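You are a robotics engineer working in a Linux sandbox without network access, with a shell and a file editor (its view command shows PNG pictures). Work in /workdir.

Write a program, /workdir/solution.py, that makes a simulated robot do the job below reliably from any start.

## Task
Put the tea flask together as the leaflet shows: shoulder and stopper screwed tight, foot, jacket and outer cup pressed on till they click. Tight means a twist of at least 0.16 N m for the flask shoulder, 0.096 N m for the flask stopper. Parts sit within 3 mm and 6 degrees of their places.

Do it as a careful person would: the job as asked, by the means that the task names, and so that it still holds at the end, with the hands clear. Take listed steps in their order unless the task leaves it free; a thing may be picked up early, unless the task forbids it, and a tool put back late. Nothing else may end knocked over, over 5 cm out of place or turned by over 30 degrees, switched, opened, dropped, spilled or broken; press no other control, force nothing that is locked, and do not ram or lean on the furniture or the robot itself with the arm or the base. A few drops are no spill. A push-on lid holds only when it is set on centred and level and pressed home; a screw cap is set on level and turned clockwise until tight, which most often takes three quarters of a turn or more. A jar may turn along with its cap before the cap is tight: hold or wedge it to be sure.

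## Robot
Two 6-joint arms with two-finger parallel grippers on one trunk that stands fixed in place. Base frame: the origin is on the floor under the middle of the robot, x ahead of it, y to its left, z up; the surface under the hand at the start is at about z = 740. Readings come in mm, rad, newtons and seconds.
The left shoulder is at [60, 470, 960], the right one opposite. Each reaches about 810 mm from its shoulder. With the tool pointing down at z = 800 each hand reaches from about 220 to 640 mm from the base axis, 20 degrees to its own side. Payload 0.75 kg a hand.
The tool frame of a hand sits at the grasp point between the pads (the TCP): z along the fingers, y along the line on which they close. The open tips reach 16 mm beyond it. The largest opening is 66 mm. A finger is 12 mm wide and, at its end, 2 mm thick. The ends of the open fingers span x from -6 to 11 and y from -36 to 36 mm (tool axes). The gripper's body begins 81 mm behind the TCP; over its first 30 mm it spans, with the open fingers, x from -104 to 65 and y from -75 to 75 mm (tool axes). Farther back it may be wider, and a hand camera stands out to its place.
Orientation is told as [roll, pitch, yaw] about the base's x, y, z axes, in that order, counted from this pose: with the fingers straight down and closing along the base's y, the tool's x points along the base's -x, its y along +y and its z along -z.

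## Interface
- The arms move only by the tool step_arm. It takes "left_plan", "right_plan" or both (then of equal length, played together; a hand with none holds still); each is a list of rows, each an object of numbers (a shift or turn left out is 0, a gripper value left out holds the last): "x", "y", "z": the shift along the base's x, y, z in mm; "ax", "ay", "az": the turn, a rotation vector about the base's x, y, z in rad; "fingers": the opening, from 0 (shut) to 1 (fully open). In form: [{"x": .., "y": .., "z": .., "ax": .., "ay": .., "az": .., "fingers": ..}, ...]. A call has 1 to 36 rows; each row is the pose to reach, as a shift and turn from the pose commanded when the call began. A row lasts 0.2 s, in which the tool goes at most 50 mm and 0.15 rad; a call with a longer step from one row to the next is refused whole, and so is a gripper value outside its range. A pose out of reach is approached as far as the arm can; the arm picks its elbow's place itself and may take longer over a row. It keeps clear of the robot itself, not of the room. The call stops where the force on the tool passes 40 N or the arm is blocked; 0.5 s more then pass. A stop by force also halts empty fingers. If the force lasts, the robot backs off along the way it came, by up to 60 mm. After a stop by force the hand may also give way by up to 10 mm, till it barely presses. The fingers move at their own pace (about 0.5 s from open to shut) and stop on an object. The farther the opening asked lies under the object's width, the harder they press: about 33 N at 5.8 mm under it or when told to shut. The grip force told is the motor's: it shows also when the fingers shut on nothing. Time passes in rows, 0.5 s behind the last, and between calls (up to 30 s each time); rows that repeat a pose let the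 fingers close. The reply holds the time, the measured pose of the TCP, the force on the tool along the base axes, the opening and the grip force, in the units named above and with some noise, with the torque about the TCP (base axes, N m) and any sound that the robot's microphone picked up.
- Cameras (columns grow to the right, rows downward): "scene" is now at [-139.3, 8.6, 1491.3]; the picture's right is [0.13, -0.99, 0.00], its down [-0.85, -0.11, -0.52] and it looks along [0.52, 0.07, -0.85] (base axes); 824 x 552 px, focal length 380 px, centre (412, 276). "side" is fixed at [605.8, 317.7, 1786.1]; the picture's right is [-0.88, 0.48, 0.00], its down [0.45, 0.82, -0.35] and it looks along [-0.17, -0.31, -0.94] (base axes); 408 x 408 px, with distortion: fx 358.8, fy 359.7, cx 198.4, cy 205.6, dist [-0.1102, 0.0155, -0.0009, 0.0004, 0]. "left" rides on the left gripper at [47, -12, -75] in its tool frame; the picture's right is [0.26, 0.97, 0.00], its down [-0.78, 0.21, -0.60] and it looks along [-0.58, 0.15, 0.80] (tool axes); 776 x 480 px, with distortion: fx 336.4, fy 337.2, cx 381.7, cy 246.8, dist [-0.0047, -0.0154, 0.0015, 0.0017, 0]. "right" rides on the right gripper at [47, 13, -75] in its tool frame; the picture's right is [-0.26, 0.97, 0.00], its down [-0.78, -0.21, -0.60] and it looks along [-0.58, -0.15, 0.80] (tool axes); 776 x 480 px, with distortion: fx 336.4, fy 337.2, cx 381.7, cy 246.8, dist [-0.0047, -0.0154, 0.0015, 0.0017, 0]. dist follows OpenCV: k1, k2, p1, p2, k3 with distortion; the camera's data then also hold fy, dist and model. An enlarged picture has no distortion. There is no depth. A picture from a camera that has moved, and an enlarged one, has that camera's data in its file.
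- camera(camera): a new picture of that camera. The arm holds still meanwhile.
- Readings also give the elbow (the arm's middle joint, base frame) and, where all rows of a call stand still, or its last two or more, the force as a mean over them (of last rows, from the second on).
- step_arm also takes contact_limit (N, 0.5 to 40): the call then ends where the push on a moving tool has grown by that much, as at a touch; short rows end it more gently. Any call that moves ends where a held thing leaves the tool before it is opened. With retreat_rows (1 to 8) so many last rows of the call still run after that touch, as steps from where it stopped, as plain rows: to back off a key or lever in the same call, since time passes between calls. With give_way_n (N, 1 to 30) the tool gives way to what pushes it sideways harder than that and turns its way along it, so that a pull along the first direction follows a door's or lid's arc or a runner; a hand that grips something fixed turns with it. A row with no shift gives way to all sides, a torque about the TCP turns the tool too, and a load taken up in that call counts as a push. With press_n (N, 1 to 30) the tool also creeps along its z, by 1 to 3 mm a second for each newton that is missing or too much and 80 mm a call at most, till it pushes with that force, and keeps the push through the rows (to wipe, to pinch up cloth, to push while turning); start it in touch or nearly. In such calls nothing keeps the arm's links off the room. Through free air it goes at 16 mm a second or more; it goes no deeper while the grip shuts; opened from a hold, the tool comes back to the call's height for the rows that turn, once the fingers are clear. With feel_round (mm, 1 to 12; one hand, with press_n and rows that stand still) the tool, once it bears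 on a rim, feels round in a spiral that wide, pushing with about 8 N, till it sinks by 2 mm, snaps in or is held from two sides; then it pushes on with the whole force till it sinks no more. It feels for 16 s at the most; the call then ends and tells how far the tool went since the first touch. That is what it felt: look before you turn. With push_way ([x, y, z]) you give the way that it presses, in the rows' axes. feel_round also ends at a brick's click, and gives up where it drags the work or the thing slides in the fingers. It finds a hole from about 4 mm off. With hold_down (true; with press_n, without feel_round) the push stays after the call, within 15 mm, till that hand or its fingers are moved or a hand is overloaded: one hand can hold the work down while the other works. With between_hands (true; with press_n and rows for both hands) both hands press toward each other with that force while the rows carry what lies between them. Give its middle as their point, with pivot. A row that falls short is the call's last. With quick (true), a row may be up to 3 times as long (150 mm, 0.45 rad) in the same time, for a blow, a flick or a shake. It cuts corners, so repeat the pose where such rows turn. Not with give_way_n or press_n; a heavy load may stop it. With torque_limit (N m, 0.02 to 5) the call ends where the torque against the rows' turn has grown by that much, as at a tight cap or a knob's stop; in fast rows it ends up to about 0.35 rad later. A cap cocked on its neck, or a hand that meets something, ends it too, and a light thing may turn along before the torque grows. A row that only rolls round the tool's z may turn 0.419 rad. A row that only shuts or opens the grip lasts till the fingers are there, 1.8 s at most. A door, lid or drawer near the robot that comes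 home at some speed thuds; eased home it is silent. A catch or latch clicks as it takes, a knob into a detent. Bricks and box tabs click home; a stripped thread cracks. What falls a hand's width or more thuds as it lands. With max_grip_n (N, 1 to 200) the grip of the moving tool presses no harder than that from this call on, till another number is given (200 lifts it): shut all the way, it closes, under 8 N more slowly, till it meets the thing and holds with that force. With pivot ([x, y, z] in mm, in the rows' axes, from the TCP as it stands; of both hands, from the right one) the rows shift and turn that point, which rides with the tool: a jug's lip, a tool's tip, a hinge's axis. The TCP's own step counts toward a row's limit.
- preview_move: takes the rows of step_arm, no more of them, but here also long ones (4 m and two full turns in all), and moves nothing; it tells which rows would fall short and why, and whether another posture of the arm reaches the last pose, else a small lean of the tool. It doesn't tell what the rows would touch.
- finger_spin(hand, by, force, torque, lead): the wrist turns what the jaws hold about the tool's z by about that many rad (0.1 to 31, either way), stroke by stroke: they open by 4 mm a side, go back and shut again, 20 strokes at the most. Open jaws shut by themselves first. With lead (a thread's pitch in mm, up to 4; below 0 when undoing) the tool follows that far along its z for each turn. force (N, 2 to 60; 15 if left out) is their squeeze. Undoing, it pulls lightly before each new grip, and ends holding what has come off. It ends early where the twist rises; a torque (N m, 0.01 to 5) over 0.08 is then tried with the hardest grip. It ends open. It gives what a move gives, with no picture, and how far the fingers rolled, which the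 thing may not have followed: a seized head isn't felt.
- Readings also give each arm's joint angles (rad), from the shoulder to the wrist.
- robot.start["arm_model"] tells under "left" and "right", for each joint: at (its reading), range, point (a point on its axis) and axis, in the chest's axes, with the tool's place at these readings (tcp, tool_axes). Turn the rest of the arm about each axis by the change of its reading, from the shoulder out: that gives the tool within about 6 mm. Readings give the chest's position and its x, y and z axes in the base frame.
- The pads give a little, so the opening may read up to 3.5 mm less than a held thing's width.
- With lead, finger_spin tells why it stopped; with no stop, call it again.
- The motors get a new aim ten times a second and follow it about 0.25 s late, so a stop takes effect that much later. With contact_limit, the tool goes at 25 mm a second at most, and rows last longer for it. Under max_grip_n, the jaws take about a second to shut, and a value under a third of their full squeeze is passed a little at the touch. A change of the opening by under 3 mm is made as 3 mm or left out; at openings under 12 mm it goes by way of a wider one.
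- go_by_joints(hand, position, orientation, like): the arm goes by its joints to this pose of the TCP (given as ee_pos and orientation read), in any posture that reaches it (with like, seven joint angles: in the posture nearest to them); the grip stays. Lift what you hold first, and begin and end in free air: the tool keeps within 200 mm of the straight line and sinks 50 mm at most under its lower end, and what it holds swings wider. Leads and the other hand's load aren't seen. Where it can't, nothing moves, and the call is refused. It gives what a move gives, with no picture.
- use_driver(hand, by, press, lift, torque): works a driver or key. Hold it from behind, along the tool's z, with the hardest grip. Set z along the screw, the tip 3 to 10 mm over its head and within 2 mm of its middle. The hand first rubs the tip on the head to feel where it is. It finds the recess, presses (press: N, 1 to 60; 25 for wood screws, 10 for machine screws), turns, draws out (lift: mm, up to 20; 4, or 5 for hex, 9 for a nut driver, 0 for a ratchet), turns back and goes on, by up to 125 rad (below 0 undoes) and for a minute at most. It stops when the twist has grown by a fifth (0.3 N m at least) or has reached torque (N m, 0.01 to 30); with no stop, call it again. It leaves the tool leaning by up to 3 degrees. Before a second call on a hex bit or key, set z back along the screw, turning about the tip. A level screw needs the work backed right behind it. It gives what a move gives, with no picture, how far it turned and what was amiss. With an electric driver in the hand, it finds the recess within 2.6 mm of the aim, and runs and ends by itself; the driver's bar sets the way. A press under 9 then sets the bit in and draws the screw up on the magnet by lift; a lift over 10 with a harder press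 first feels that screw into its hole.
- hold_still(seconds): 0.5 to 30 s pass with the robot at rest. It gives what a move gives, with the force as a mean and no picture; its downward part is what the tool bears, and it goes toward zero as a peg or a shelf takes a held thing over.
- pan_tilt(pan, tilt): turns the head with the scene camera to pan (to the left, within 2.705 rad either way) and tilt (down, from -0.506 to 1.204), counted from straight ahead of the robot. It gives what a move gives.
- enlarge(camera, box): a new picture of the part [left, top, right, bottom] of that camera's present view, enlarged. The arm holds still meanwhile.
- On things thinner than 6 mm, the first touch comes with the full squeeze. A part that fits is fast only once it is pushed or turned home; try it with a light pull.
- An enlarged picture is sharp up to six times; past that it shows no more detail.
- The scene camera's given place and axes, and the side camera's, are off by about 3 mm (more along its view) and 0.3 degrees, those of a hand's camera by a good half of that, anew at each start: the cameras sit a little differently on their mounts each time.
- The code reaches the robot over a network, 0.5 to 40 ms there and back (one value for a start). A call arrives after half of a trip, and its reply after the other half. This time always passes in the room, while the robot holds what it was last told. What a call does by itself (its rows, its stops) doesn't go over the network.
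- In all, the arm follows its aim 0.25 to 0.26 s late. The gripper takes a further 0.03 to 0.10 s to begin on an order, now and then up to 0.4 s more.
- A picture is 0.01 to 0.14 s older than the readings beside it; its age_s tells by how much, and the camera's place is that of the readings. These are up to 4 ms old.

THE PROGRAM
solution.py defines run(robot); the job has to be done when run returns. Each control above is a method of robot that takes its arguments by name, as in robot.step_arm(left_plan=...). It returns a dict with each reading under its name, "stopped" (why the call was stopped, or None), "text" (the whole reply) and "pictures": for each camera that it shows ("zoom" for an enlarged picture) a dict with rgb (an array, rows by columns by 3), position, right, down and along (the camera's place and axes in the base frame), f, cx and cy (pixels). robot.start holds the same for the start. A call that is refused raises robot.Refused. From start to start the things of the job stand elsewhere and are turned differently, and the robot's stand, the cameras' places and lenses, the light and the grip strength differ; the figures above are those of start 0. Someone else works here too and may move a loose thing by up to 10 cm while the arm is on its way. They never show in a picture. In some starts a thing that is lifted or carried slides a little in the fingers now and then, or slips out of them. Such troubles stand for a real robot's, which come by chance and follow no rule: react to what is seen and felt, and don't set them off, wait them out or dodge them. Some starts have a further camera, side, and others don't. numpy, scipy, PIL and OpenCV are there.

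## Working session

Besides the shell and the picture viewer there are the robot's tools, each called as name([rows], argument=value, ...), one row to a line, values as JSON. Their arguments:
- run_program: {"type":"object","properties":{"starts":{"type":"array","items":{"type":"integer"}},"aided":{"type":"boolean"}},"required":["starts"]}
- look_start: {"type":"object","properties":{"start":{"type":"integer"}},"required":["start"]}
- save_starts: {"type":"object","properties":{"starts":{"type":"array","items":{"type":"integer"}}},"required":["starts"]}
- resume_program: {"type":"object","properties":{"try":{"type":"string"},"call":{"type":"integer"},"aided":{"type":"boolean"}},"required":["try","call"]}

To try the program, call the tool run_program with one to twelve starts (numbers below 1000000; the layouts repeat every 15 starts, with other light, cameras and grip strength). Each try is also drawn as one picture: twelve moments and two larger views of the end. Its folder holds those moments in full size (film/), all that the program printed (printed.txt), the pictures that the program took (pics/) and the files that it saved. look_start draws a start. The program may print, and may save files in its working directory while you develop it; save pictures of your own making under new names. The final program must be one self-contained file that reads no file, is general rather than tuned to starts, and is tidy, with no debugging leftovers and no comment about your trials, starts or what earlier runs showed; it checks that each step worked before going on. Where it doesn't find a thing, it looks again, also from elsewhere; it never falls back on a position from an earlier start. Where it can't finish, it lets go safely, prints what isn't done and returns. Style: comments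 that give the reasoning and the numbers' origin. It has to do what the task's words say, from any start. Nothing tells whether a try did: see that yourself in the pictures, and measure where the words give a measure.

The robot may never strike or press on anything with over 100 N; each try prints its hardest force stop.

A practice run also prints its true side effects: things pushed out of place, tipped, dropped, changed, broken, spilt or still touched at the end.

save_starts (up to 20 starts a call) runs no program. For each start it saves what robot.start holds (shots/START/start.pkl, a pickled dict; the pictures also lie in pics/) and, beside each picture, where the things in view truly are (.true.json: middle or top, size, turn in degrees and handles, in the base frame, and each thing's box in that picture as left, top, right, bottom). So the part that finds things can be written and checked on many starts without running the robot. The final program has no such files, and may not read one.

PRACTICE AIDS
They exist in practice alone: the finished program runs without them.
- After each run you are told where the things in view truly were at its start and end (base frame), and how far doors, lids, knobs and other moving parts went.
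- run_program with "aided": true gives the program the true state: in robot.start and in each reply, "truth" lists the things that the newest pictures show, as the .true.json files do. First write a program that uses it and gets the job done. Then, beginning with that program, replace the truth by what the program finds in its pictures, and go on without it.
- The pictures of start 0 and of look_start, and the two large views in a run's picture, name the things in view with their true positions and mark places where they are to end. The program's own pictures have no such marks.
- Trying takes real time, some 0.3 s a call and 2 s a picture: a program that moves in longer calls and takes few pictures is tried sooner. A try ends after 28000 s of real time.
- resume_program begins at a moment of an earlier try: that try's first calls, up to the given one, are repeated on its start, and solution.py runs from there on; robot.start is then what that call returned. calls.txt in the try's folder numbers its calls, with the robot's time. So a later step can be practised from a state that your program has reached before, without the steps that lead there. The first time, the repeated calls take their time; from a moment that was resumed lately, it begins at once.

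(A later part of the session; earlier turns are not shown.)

```bash
cd /workdir; ls runs/049_start173; head -c 1200 runs/049_start173/calls.txt; echo; cat dev/st_run.py; for d in runs/049_start*; do echo "$d: $(grep -c -i -E 'snap|click' $d/calls.txt) snaps, $(grep -c -i thud $d/calls.txt) thuds, $(grep -c -i crack $d/calls.txt) cracks"; done; grep -i -E "spin|torque" runs/049_start173/calls.txt | cut -c1-300 | head -20
```

```text
calls.txt
film
film.png
pics
printed.txt
solution.py
1 1.9 s go_by_joints
2 3.6 s step_arm
3 5.8 s go_by_joints
4 7.6 s step_arm
5 7.6 s camera
6 7.6 s camera
7 7.7 s camera
8 8.8 s pan_tilt
9 10.3 s hold_still
10 10.4 s camera
11 10.4 s enlarge
12 10.5 s enlarge
13 10.6 s enlarge
14 10.6 s enlarge
15 10.7 s enlarge
16 10.7 s enlarge
17 10.8 s enlarge
18 10.8 s enlarge
19 40.8 s enlarge
20 45.9 s step_arm
21 48.0 s step_arm
22 50.0 s step_arm
23 50.0 s enlarge
24 51.8 s step_arm
25 51.8 s enlarge
26 53.9 s step_arm
27 53.9 s enlarge
28 55.5 s step_arm
29 56.8 s step_arm
30 58.2 s step_arm
31 58.2 s enlarge
32 61.0 s step_arm
33 63.4 s step_arm
34 63.4 s enlarge
35 67.7 s step_arm
36 69.7 s step_arm
37 71.0 s step_arm
38 72.3 s step_arm
39 73.7 s step_arm
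40 75.0 s step_arm
41 76.3 s step_arm
42 77.7 s step_arm
43 79.0 s step_arm
44 80.3 s step_arm
45 81.9 s step_arm
46 83.6 s step_arm
47 85.5 s step_arm
48 87.3 s step_arm
49 87.3 s enlarge
50 87.8 s enlarge
51 91.4 s step_arm
52 93.7 s step_arm
53 93.8 s enlarge
54 95.8 s step_arm
55 97.1 s step_arm
56 97.1 s enlarge
57 99.2 s step_arm
58 99.2 s enlarge
59 102.0 s step_arm
60 104.2 s step_arm
61 104.2 s enlarge
62 108.4 s step_arm
63 110.4 s step_arm
64 111.7 s step_arm
65 113.0 s st
import glob,re,sys,pickle,numpy as np
for run in sorted(glob.glob('/workdir/runs/'+sys.argv[1])):
    L=open(run+'/log.txt').read().split('\n'); o=[]
    for i,l in enumerate(L):
        if ' stroke ' in l:
            w=l.split(); m=re.search(r'\] (-?[\d.]+)',L[i-1]) if ' turn ' in L[i-1] else None
            o.append(f"{float(w[2]):.1f}"+(f":{m[1]}" if w[3]=='True' and m else ''))
    snd=[re.search(r'heard: ([a-z, ]+)',l)[1] for l in L if 'heard:' in l]
    F=open(run+'/replies.pkl','rb'); mf=0; mm=0
    while True:
        try: n,name,kw,r=pickle.load(F)
        except EOFError: break
        if 'left_ft_force' in r: mf=max(mf,np.linalg.norm(r['left_ft_force']),np.linalg.norm(r['right_ft_force'])); mm=max(mm,r['left_moment'][2])
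    print(run[-3:],' '.join(o),'|',','.join(snd),f'| F {mf:.0f} M {mm:.2f} risen',sum('risen' in l for l in L),'landed',sum(' landed ' in l for l in L),'tips',[l.split()[3] for l in L if 'loop tips' in l])
runs/049_start173: 0 snaps, 0 thuds, 0 cracks
runs/049_start174: 0 snaps, 0 thuds, 0 cracks
runs/049_start175: 0 snaps, 0 thuds, 0 cracks
runs/049_start176: 0 snaps, 0 thuds, 0 cracks
runs/049_start177: 0 snaps, 0 thuds, 0 cracks
runs/049_start178: 0 snaps, 0 thuds, 0 cracks
runs/049_start179: 0 snaps, 0 thuds, 0 cracks
runs/049_start180: 0 snaps, 0 thuds, 0 cracks
runs/049_start181: 0 snaps, 0 thuds, 0 cracks
runs/049_start182: 0 snaps, 0 thuds, 0 cracks
runs/049_start183: 0 snaps, 0 thuds, 0 cracks
runs/049_start184: 0 snaps, 0 thuds, 0 cracks
```

View /workdir/runs/049_start176/film.png

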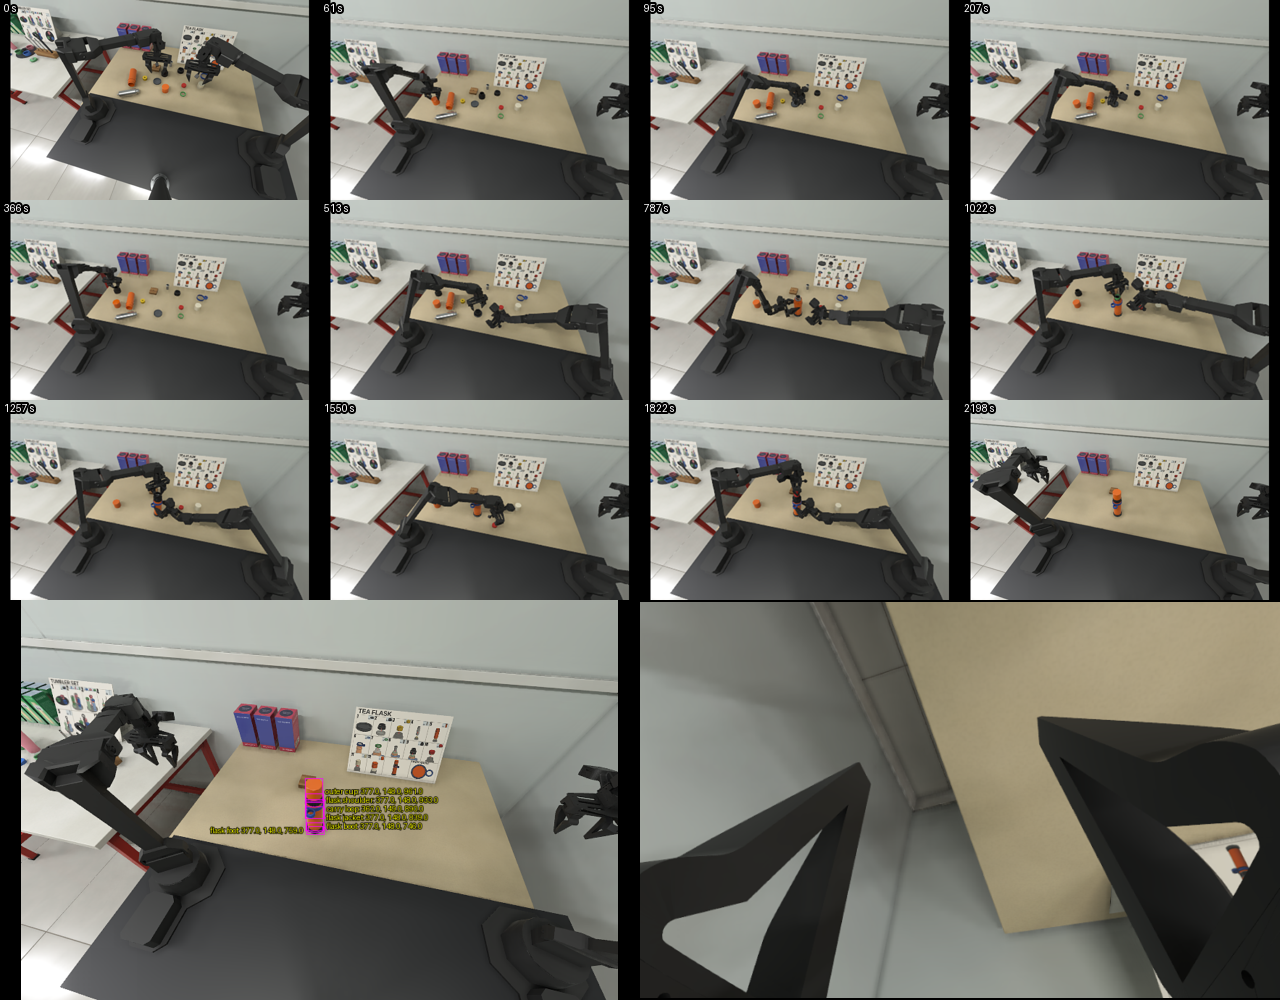

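```bash
cd /workdir; cmp solution.py runs/049_start184/solution.py && echo "same file as tested"; cp solution.py dev/bak/solution_final_049.py; grep -n -E "\.fast|clicks|snap|torque_limit|\.twist" solution.py; echo; sed -n '/^def run/,$p' solution.py; echo ....; n=$(grep -n "The flask is together" solution.py | cut -d: -f1); sed -n "$((n-75)),$((n+4))p" solution.py
```

```text
same file as tested
12:            till it clicks or screwed till it is tight, let go, and measured where it sits.
258:        self.squeeze, self.push, self.twist, self.click = squeeze, push, twist, click
262:        self.fallen = self.fast = False
948:        T = pose(point - R @ (TIP * [not (to_mount and part.twist), 1, 1] - behind * Z), R)
964:    leans = (0,) if to_mount and (part.twist or part.click) else (0, 10, 20) if to_mount else (0, 12, 22, 30, 37, 43, 48, 53, 57)
2055:            if push > most + 15 or arm.force[2] > most or 'snap' in arm.heard or top - arm.T[2, 3] > travel:
2073:        part.fast = part.click and 'snap' in arm.heard
2105:            angle, tight = angle + step, arm.moment[2] > 2 * part.twist + 0.08
2117:            part.fast = tight and angle < 1
2120:            if part.fast:
2133:        if part.twist:
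2137:            part.fast = 'snap' in arm.heard
2159:        if part.click or part.twist:
2160:            return part.fast and abs(part.excess) < 2.5
2210:            if part.twist and not hold():
2215:                reach = 560 if part.twist or part.click or part.long else 630

def run(robot):
    left_out = Job(robot).build()
    print('Not put in: ' + ', '.join(part.name for part in left_out) if left_out else 'The flask is together.')
....
        if part.name != 'liner':
            part.T = turned(part.T, turn_onto(part.axis, Z), part.centre)
        part.T = shifted(part.T, -part.excess * Z)
        if part.name == 'jacket':
            self.bench['liner'].T = shifted(part.T, (self.bench['liner'].seat - part.seat) * Z)

    def advance(self, part):
        """Puts the next part in. Where the foot or the jacket has been offered to the flask and is
        not on it, the step before is gone over first: the boot may have slid, or the liner be askew."""
        built = self.bench.built
        if not built:
            self.set_boot(part)
            return built.append(part)
        if not self.left_on_flask(part):
            if part.name in ('foot', 'jacket') and part.goal is not None:
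                part.goal = None
                return built.pop()
            self.fetch(part)
            self.put_in(part)
        self.make_sure(part)
        built.append(part)

    def draw_back(self, arm):
        """Gets the hand clear, with its part unless that has entered the flask."""
        part, arm.aim = arm.held, arm.q
        # Near the end of its reach, the hand gets clear only as far as it can.
        with contextlib.suppress(Trouble, self.robot.Refused):
            if part and not (self.bench.on_flask(part) and part.entered):
                arm.slide(shifted(arm.T, (part.gates[0] + 10 - part.seat - part.excess if self.bench.on_flask(part) else 15) * Z))
            elif not self.resting(arm):
                self.let_go(arm, 40)
        # A stop of one arm also changes what the other is commanded to.
        arm.settle(arm.q.clip(LOWEST, HIGHEST))

    def free_hands(self):
        """Leaves the hands empty and at rest: what they still hold goes back where it was taken."""
        for arm in self.arms:
            self.draw_back(arm)
        for arm in self.arms:
            if arm.held:
                self.set_down(arm, arm.held.source)
        self.rest()

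    def clear_away(self):
        for _ in range(3):
            try:
                return self.free_hands()
            except Exception as trouble:
                print(f'The hands are not clear: {trouble}')

    def build(self):
        """Gives the parts that are not in place."""
        bench, troubles, troubled = self.bench, collections.Counter(), False
        while len(bench.built) < len(bench.parts) and max(troubles.values(), default=0) < 8:
            try:
                if troubled:
                    self.free_hands()
                if not self.eyes:
                    self.get_ready()
                if troubled or not bench.built:
                    self.survey()
                part, troubled = bench.parts[len(bench.built)], False
                self.advance(part)
                bench.near, bench.misses = NEAR, []
            except Exception as trouble:
                # A refused call or a fit that breaks down is met like any other trouble.
                part, troubled = bench.parts[len(bench.built)], True
                troubles[part] += 1
                print(f'{part.name}: {trouble}')
        self.clear_away()
        return bench.parts[len(bench.built):]


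def run(robot):
    left_out = Job(robot).build()
    print('Not put in: ' + ', '.join(part.name for part in left_out) if left_out else 'The flask is together.')
```

```bash
cd /workdir; n=$(grep -n "torque_limit" solution.py | head -1 | cut -d: -f1); sed -n "$((n-45)),$((n+70))p" solution.py; cat runs/049_start*/printed.txt | sort | uniq -c
```

```text
     12 The flask is together.
      1 boot: the left arm did not get there: stopped in row 2 (left hand): the held thing left the tool; the commanded pose is now the measured one
      1 boot: the left arm did not get there: stopped in row 4 (left hand): the held thing left the tool; the commanded pose is now the measured one
      1 boot: the left arm did not get there: stopped in row 6 (left hand): the held thing left the tool; the commanded pose is now the measured one
      1 gasket: the gasket is not where it was
      1 gasket: the left arm did not get there: stopped in row 3 (left hand): the held thing left the tool; the commanded pose is now the measured one
      1 liner: the left arm did not get there: out of reach
      1 loop: the left arm did not get there: out of reach
      1 loop: the loop is not where it was
      1 loop: the right arm did not get there: stopped in row 8 (right hand): the held thing left the tool; the commanded pose is now the measured one
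      1 strainer: the left arm did not get there: stopped in row 7 (left hand): the held thing left the tool; the commanded pose is now the measured onesed: invalid option -- '4'
Usage: sed [OPTION]... {script-only-if-no-other-script} [input-file]...

  -n, --quiet, --silent
                 suppress automatic printing of pattern space
      --debug
                 annotate program execution
  -e script, --expression=script
                 add the script to the commands to be executed
  -f script-file, --file=script-file
                 add the contents of script-file to the commands to be executed
  --follow-symlinks
                 follow symlinks when processing in place
  -i[SUFFIX], --in-place[=SUFFIX]
                 edit files in place (makes backup if SUFFIX supplied)
  -l N, --line-length=N
                 specify the desired line-wrap length for the 'l' command
  --posix
                 disable all GNU extensions.
  -E, -r, --regexp-extended
                 use extended regular expressions in the script
                 (for portability use POSIX -E).
  -s, --separate
                 consider files as separate rather than as a single,
                 continuous long stream.
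      --sandbox
                 operate in sandbox mode (disable e/r/w commands).
  -u, --unbuffered
                 load minimal amounts of data from the input files and flush
                 the output buffers more often
  -z, --null-data
                 separate lines by NUL characters
      --help     display this help and exit
      --version  output version information and exit

If no -e, --expression, -f, or --file option is given, then the first
non-option argument is taken as the sed script to interpret.  All
remaining arguments are names of input files; if no input files are
specified, then the standard input is read.

GNU sed home page: <https://www.gnu.org/software/sed/>.
General help using GNU software: <https://www.gnu.org/gethelp/>.
```

```bash
cd /workdir; sed -n 2040,2168p solution.py; sed -n 2235,2272p solution.py
```

```text
        self.travel(arm, shifted(goal, hover * Z) @ inv(arm.grip))
        if not part.long:
            self.check_grip(arm)
        self.inspect(part, hover - 10, 24 if part.long else 18)
        self.line_up(part, hover, 6)
        self.enter(part)

    def press(self, arm, most, travel):
        """Pushes straight down, harder and harder, following the part as it goes in, till it has
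        gone that far, has clicked, or bears `most` N. Friction takes up to 15 N of what is ordered."""
        line = arm.tool(arm.aim)
        top, push, last = arm.T[2, 3], 0, arm.T[2, 3]
        for _ in range(30):
            if arm.T[2, 3] > last - 1:
                push += 3.5
            if push > most + 15 or arm.force[2] > most or 'snap' in arm.heard or top - arm.T[2, 3] > travel:
                break
            last = arm.T[2, 3]
            arm.bear(shifted(line, (last - line[2, 3]) * Z), push)
        arm.bear(shifted(line, (arm.T[2, 3] - line[2, 3]) * Z), 1)

    def push_down(self, part):
        """Pushes a part home with two fingertips, one on either side of its axis. In a grip it may
        cock and jam, as a ring does that is held at one side; pushed like this it slides."""
        arm, R = self.left, tool_axes(VIEW_HEADING)
        # One that is cocked already comes level only under a push on its high side.
        if angle_between(part.axis, Z) > 8 * DEG:
            R = tool_axes(bearing(part.axis) % np.pi - np.pi / 2)
        way = max(part.excess + part.radius * norm(part.axis[:2]) + 4, 12)
        T = pose(np.r_[carried(part.T, part.height * Z)[:2], TABLE + part.seat + part.height + way] - R @ TIP, R)
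        self.close_in(arm, part, Grip(0, inv(part.T) @ T, part.prod - 18, 0))
        self.lower(arm, np.arange(2, way + 3, 2.5))
        self.press(arm, part.push, arm.T[2, 3] - T[2, 3] + way + 2)
        part.fast = part.click and 'snap' in arm.heard
        reach, short = 5 + max(part.excess, 0), carried(arm.T, TIP)[2] - TABLE - part.seat - part.height
        if short < max(part.excess / 2, 4):
            part.T = self.in_line(part, part.seat)
        arm.slide(shifted(T, 15 * Z))
        self.inspect(part, part.seat + 10, reach)

    def straighten(self, part):
        """Sets a long part upright that leans in its seat. The push keeps the flask from going along."""
        arm = self.left
        start, base, way = arm.T, part.T[:3, 3], turn_vector(turn_onto(part.axis, Z))
        for share in np.linspace(0, 1, int(norm(way) / (1.5 * DEG)) + 2):
            arm.bear(turned(start, turn(share * way), base), 12)

    def hold_flask(self):
        """The right hand takes the jacket from the side, under the loop."""
        grip = self.bench.plan_hold()
        if grip is None:
            raise Trouble('the right hand has no room to hold the flask')
        self.grasp(self.right, self.bench['jacket'], grip)
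        self.right.held = None

    def stroke(self, part):
        """Turns the wrist clockwise, following the thread down, till the part is tight or the wrist
        runs out. Gives the angle and whether it is tight: that is at twice the twist asked, on top
        of the 0.08 N m that the wrist's friction may read as. At the thread's end the twist rises
        by 3 to 10 N m a rad, so the steps are small wherever that may be near."""
        arm, angle, tight = self.left, 0.0, False
        while not tight and arm.aim[5] < HIGHEST[5] - 0.2:
            step = 0.03 if angle < 0.24 or arm.moment[2] > 0.13 else 0.2
            q = arm.solve(shifted(arm.tool(arm.aim), -LEAD * step * Z), arm.aim)
            arm.follow([arm.aim, q + step * np.eye(6)[5]], touching=True)
            angle, tight = angle + step, arm.moment[2] > 2 * part.twist + 0.08
        return angle, tight

    def screw(self, part):
        """Screws the part on while the right hand holds the flask. The open hand sags as the wrist
        goes back, so each new grip is found with the camera. A fingertip that rubs feels like a
        tight thread: the part counts as tight only when it also resists a new grip at once."""
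        arm, grip = self.left, part.taken
        self.hold_flask()
        arm.held = None
        for _ in range(6):
            angle, tight = self.stroke(part)
            part.fast = tight and angle < 1
            part.T = self.in_line(part, part.seat + max(part.excess - LEAD * angle, 0))
            arm.fingers(opening_for(grip.width))
            if part.fast:
                break
            arm.swing([np.r_[arm.aim[:5], LOWEST[5] + 0.3]])
            part.T = pose(part.T[:3, 3], tool_axes(bearing(-arm.T[:, 0])) @ grip.tool[:3, :3].T)
            self.sight(arm, part, 10)
            self.steer(arm, part, grip, 0, 1.1)
            self.shut_on(arm, part, grip)
        self.let_go(self.right, 40)

    def drive_home(self, part, give=1.5):
        """Screws or presses the part that has entered to its seat, and lets it go. Under a push
        the fingers may go that much farther than the part."""
        arm = self.left
        if part.twist:
            self.screw(part)
        elif part.click:
            self.press(arm, part.push, part.excess + 8)
            part.fast = 'snap' in arm.heard
        elif part.excess > 1.3 and not part.prod:
            self.press(arm, part.push, part.excess + give)
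        self.let_go(arm, part.taken.depth + (20 if part.long else 0))
        doubt, part.T = abs(part.excess), shifted(part.T, max(-part.excess, 0) * Z)
        self.inspect(part, part.seat + 10, 6 + doubt)

    def misfit(self, part):
        """How far the part is beside its place, and by what angle it slants."""
        return norm((part.T - self.in_line(part, part.seat))[:2, 3]), angle_between(part.axis, Z)

    def hangs(self, part):
        """Whether a ring hangs on a rim by one side. Once round the jacket, the loop can slant
        by only 5 degrees; the gasket, which is soft, by more, but it is centred then."""
        aside, tilt = self.misfit(part)
        return bool(part.wall) and (tilt > 8 * DEG if part.pinch else tilt > 12 * DEG and aside > 2.5)

    def seated(self, part):
        """The task allows 3 mm and 6 degrees; the pictures are good to about 1 mm and 1 degree.
        A part that is down at its seat is centred by it. The liner has to be more exact: the
        jacket goes over it, and the gasket and strainer rest on it."""
        aside, tilt = self.misfit(part)
        if part.click or part.twist:
            return part.fast and abs(part.excess) < 2.5
        high, askew = (1.5, 1.4) if part.long else (2.3, 5)
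        return aside < 4.2 and -2.5 < part.excess < high and tilt < askew * DEG


# --------------------------------------------------------------------- job


class Job(Fitter):
        with contextlib.suppress(Trouble):
            self.inspect(part, part.seat + 10, 8 + abs(part.excess))
            if bench.on_flask(part):
                return True
        part.T = behind
        return False

    def reseat(self, part):
        """Goes back to a part that is on the flask but not home."""
        arm = self.left
        # A ring that hangs cannot be pushed home: it is put on anew.
        if self.hangs(part):
            self.bench.near = NEAR / 3
            grip, self.bench.near = self.bench.plan_mount(part), NEAR
            if grip:
                self.take(arm, part, grip)
                return self.put_in(part)
        if part.prod and (part.entered or not part.pinch):
            return self.push_down(part)
        self.grasp(arm, part, self.bench.plan_regrip(part))
        if not part.entered:
            self.lift_off(part)
            self.enter(part)
        elif part.long:
            self.straighten(part)
        # Fingers slide from about 19 N on; on a neck, they do so till their tips bear on the step under it.
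        self.drive_home(part, 8 if part.neck else 2)

    def make_sure(self, part):
        for attempt in itertools.count():
            if self.seated(part):
                break
            if attempt == 3:
                raise Trouble(f'the {part.name} does not sit as it should')
            self.reseat(part)
        # Every part but the liner comes to rest level, and the jacket sets that upright too.
        if part.name != 'liner':
            part.T = turned(part.T, turn_onto(part.axis, Z), part.centre)
```

```bash
cd /workdir/runs; for d in 0[2-4]*; do if [ -f $d/printed.txt ]; then r=$(grep -c -E "^RESUME *= *'" $d/solution.py); s=$(grep -c -E "^STOP_AFTER *= *'" $d/solution.py); if [ "$r$s" = "00" ]; then echo "${d%%_*} $(tail -n 1 $d/printed.txt | cut -c1-110)"; fi; fi; done | sort | uniq -c; for d in 031_*; do grep -q "The flask is together" $d/printed.txt || { echo $d; cut -c1-160 $d/printed.txt | tail -n 12; }; done; cmp /workdir/solution.py 049_start173/solution.py && echo "solution.py unchanged"
```

```text
      1 022 12 calibrate [ 0.02 -1.75  1.21] 1.01
      1 022 12 calibrate [ 0.66 -0.08  1.88] 1.01
      1 022 12 calibrate [ 0.99 -0.08  1.77] 1.01
      1 022 12 calibrate [ 1.30 -2.20  0.43] 1.01
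      1 022 12 calibrate [ 1.91 -1.29  0.97] 1.01
      1 022 12 calibrate [-0.45 -1.22  2.67] 1.01
      1 022 12 calibrate [-2.41 -1.52  4.96] 1.01
      1 022 12 calibrate [0.00 0.72 3.48] 1.01
      1 023 <run_path>.Trouble: the foot is not where it was
      2 024 Not put in: gasket, strainer, shoulder, stopper, inner cup, outer cup
      1 024 Not put in: liner, jacket, loop, gasket, strainer, shoulder, stopper, inner cup, outer cup
      1 024 Not put in: loop, gasket, strainer, shoulder, stopper, inner cup, outer cup
      1 025 Not put in: jacket, loop, gasket, strainer, shoulder, stopper, inner cup, outer cup
      3 025 The flask is together.
      1 026 Not put in: shoulder, stopper, inner cup, outer cup
      3 026 The flask is together.
      1 027 Not put in: jacket, loop, gasket, strainer, shoulder, stopper, inner cup, outer cup
      1 027 Not put in: loop, gasket, strainer, shoulder, stopper, inner cup, outer cup
      6 027 The flask is together.
      1 028 Not put in: foot, cushion, liner, jacket, loop, gasket, strainer, shoulder, stopper, inner cup, outer cup
      7 028 The flask is together.
      1 029 Not put in: shoulder, stopper, inner cup, outer cup
      7 029 The flask is together.
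      1 030 
      1 030 Not put in: cushion, liner, jacket, loop, gasket, strainer, shoulder, stopper, inner cup, outer cup
      1 030 Not put in: strainer, shoulder, stopper, inner cup, outer cup
      4 030 The flask is together.
      1 030 TypeError: 'NoneType' object is not subscriptable
      1 031 Not put in: gasket, strainer, shoulder, stopper, inner cup, outer cup
     11 031 The flask is together.
      1 035 Not put in: jacket, loop, gasket, strainer, shoulder, stopper, inner cup, outer cup
      2 035 Not put in: liner, jacket, loop, gasket, strainer, shoulder, stopper, inner cup, outer cup
      2 035 Not put in: shoulder, stopper, inner cup, outer cup
      3 035 The flask is together.
      1 036 Not put in: cushion, liner, jacket, loop, gasket, strainer, shoulder, stopper, inner cup, outer cup
      2 036 Not put in: jacket, loop, gasket, strainer, shoulder, stopper, inner cup, outer cup
      1 036 Not put in: outer cup
      1 036 Not put in: shoulder, stopper, inner cup, outer cup
      2 036 Not put in: stopper, inner cup, outer cup
      3 036 The flask is together.
     12 038 The flask is together.
     12 039 The flask is together.
      3 040 The flask is together.
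      1 043 Not put in: cushion, liner, jacket, loop, gasket, strainer, shoulder, stopper, inner cup, outer cup
      1 043 Not put in: strainer, shoulder, stopper, inner cup, outer cup
     10 043 The flask is together.
      1 046 Not put in: cushion, liner, jacket, loop, gasket, strainer, shoulder, stopper, inner cup, outer cup
     11 046 The flask is together.
     12 048 The flask is together.
     12 049 The flask is together.
031_start105
gasket: the gasket is not where it was
gasket: the gasket is not where it was
gasket: the gasket is not where it was
gasket: the gasket is not where it was
gasket: the gasket is not where it was
gasket: the gasket is not where it was
gasket: the gasket is not where it was
gasket: the gasket is not where it was
Not put in: gasket, strainer, shoulder, stopper, inner cup, outer cup
solution.py unchanged
```

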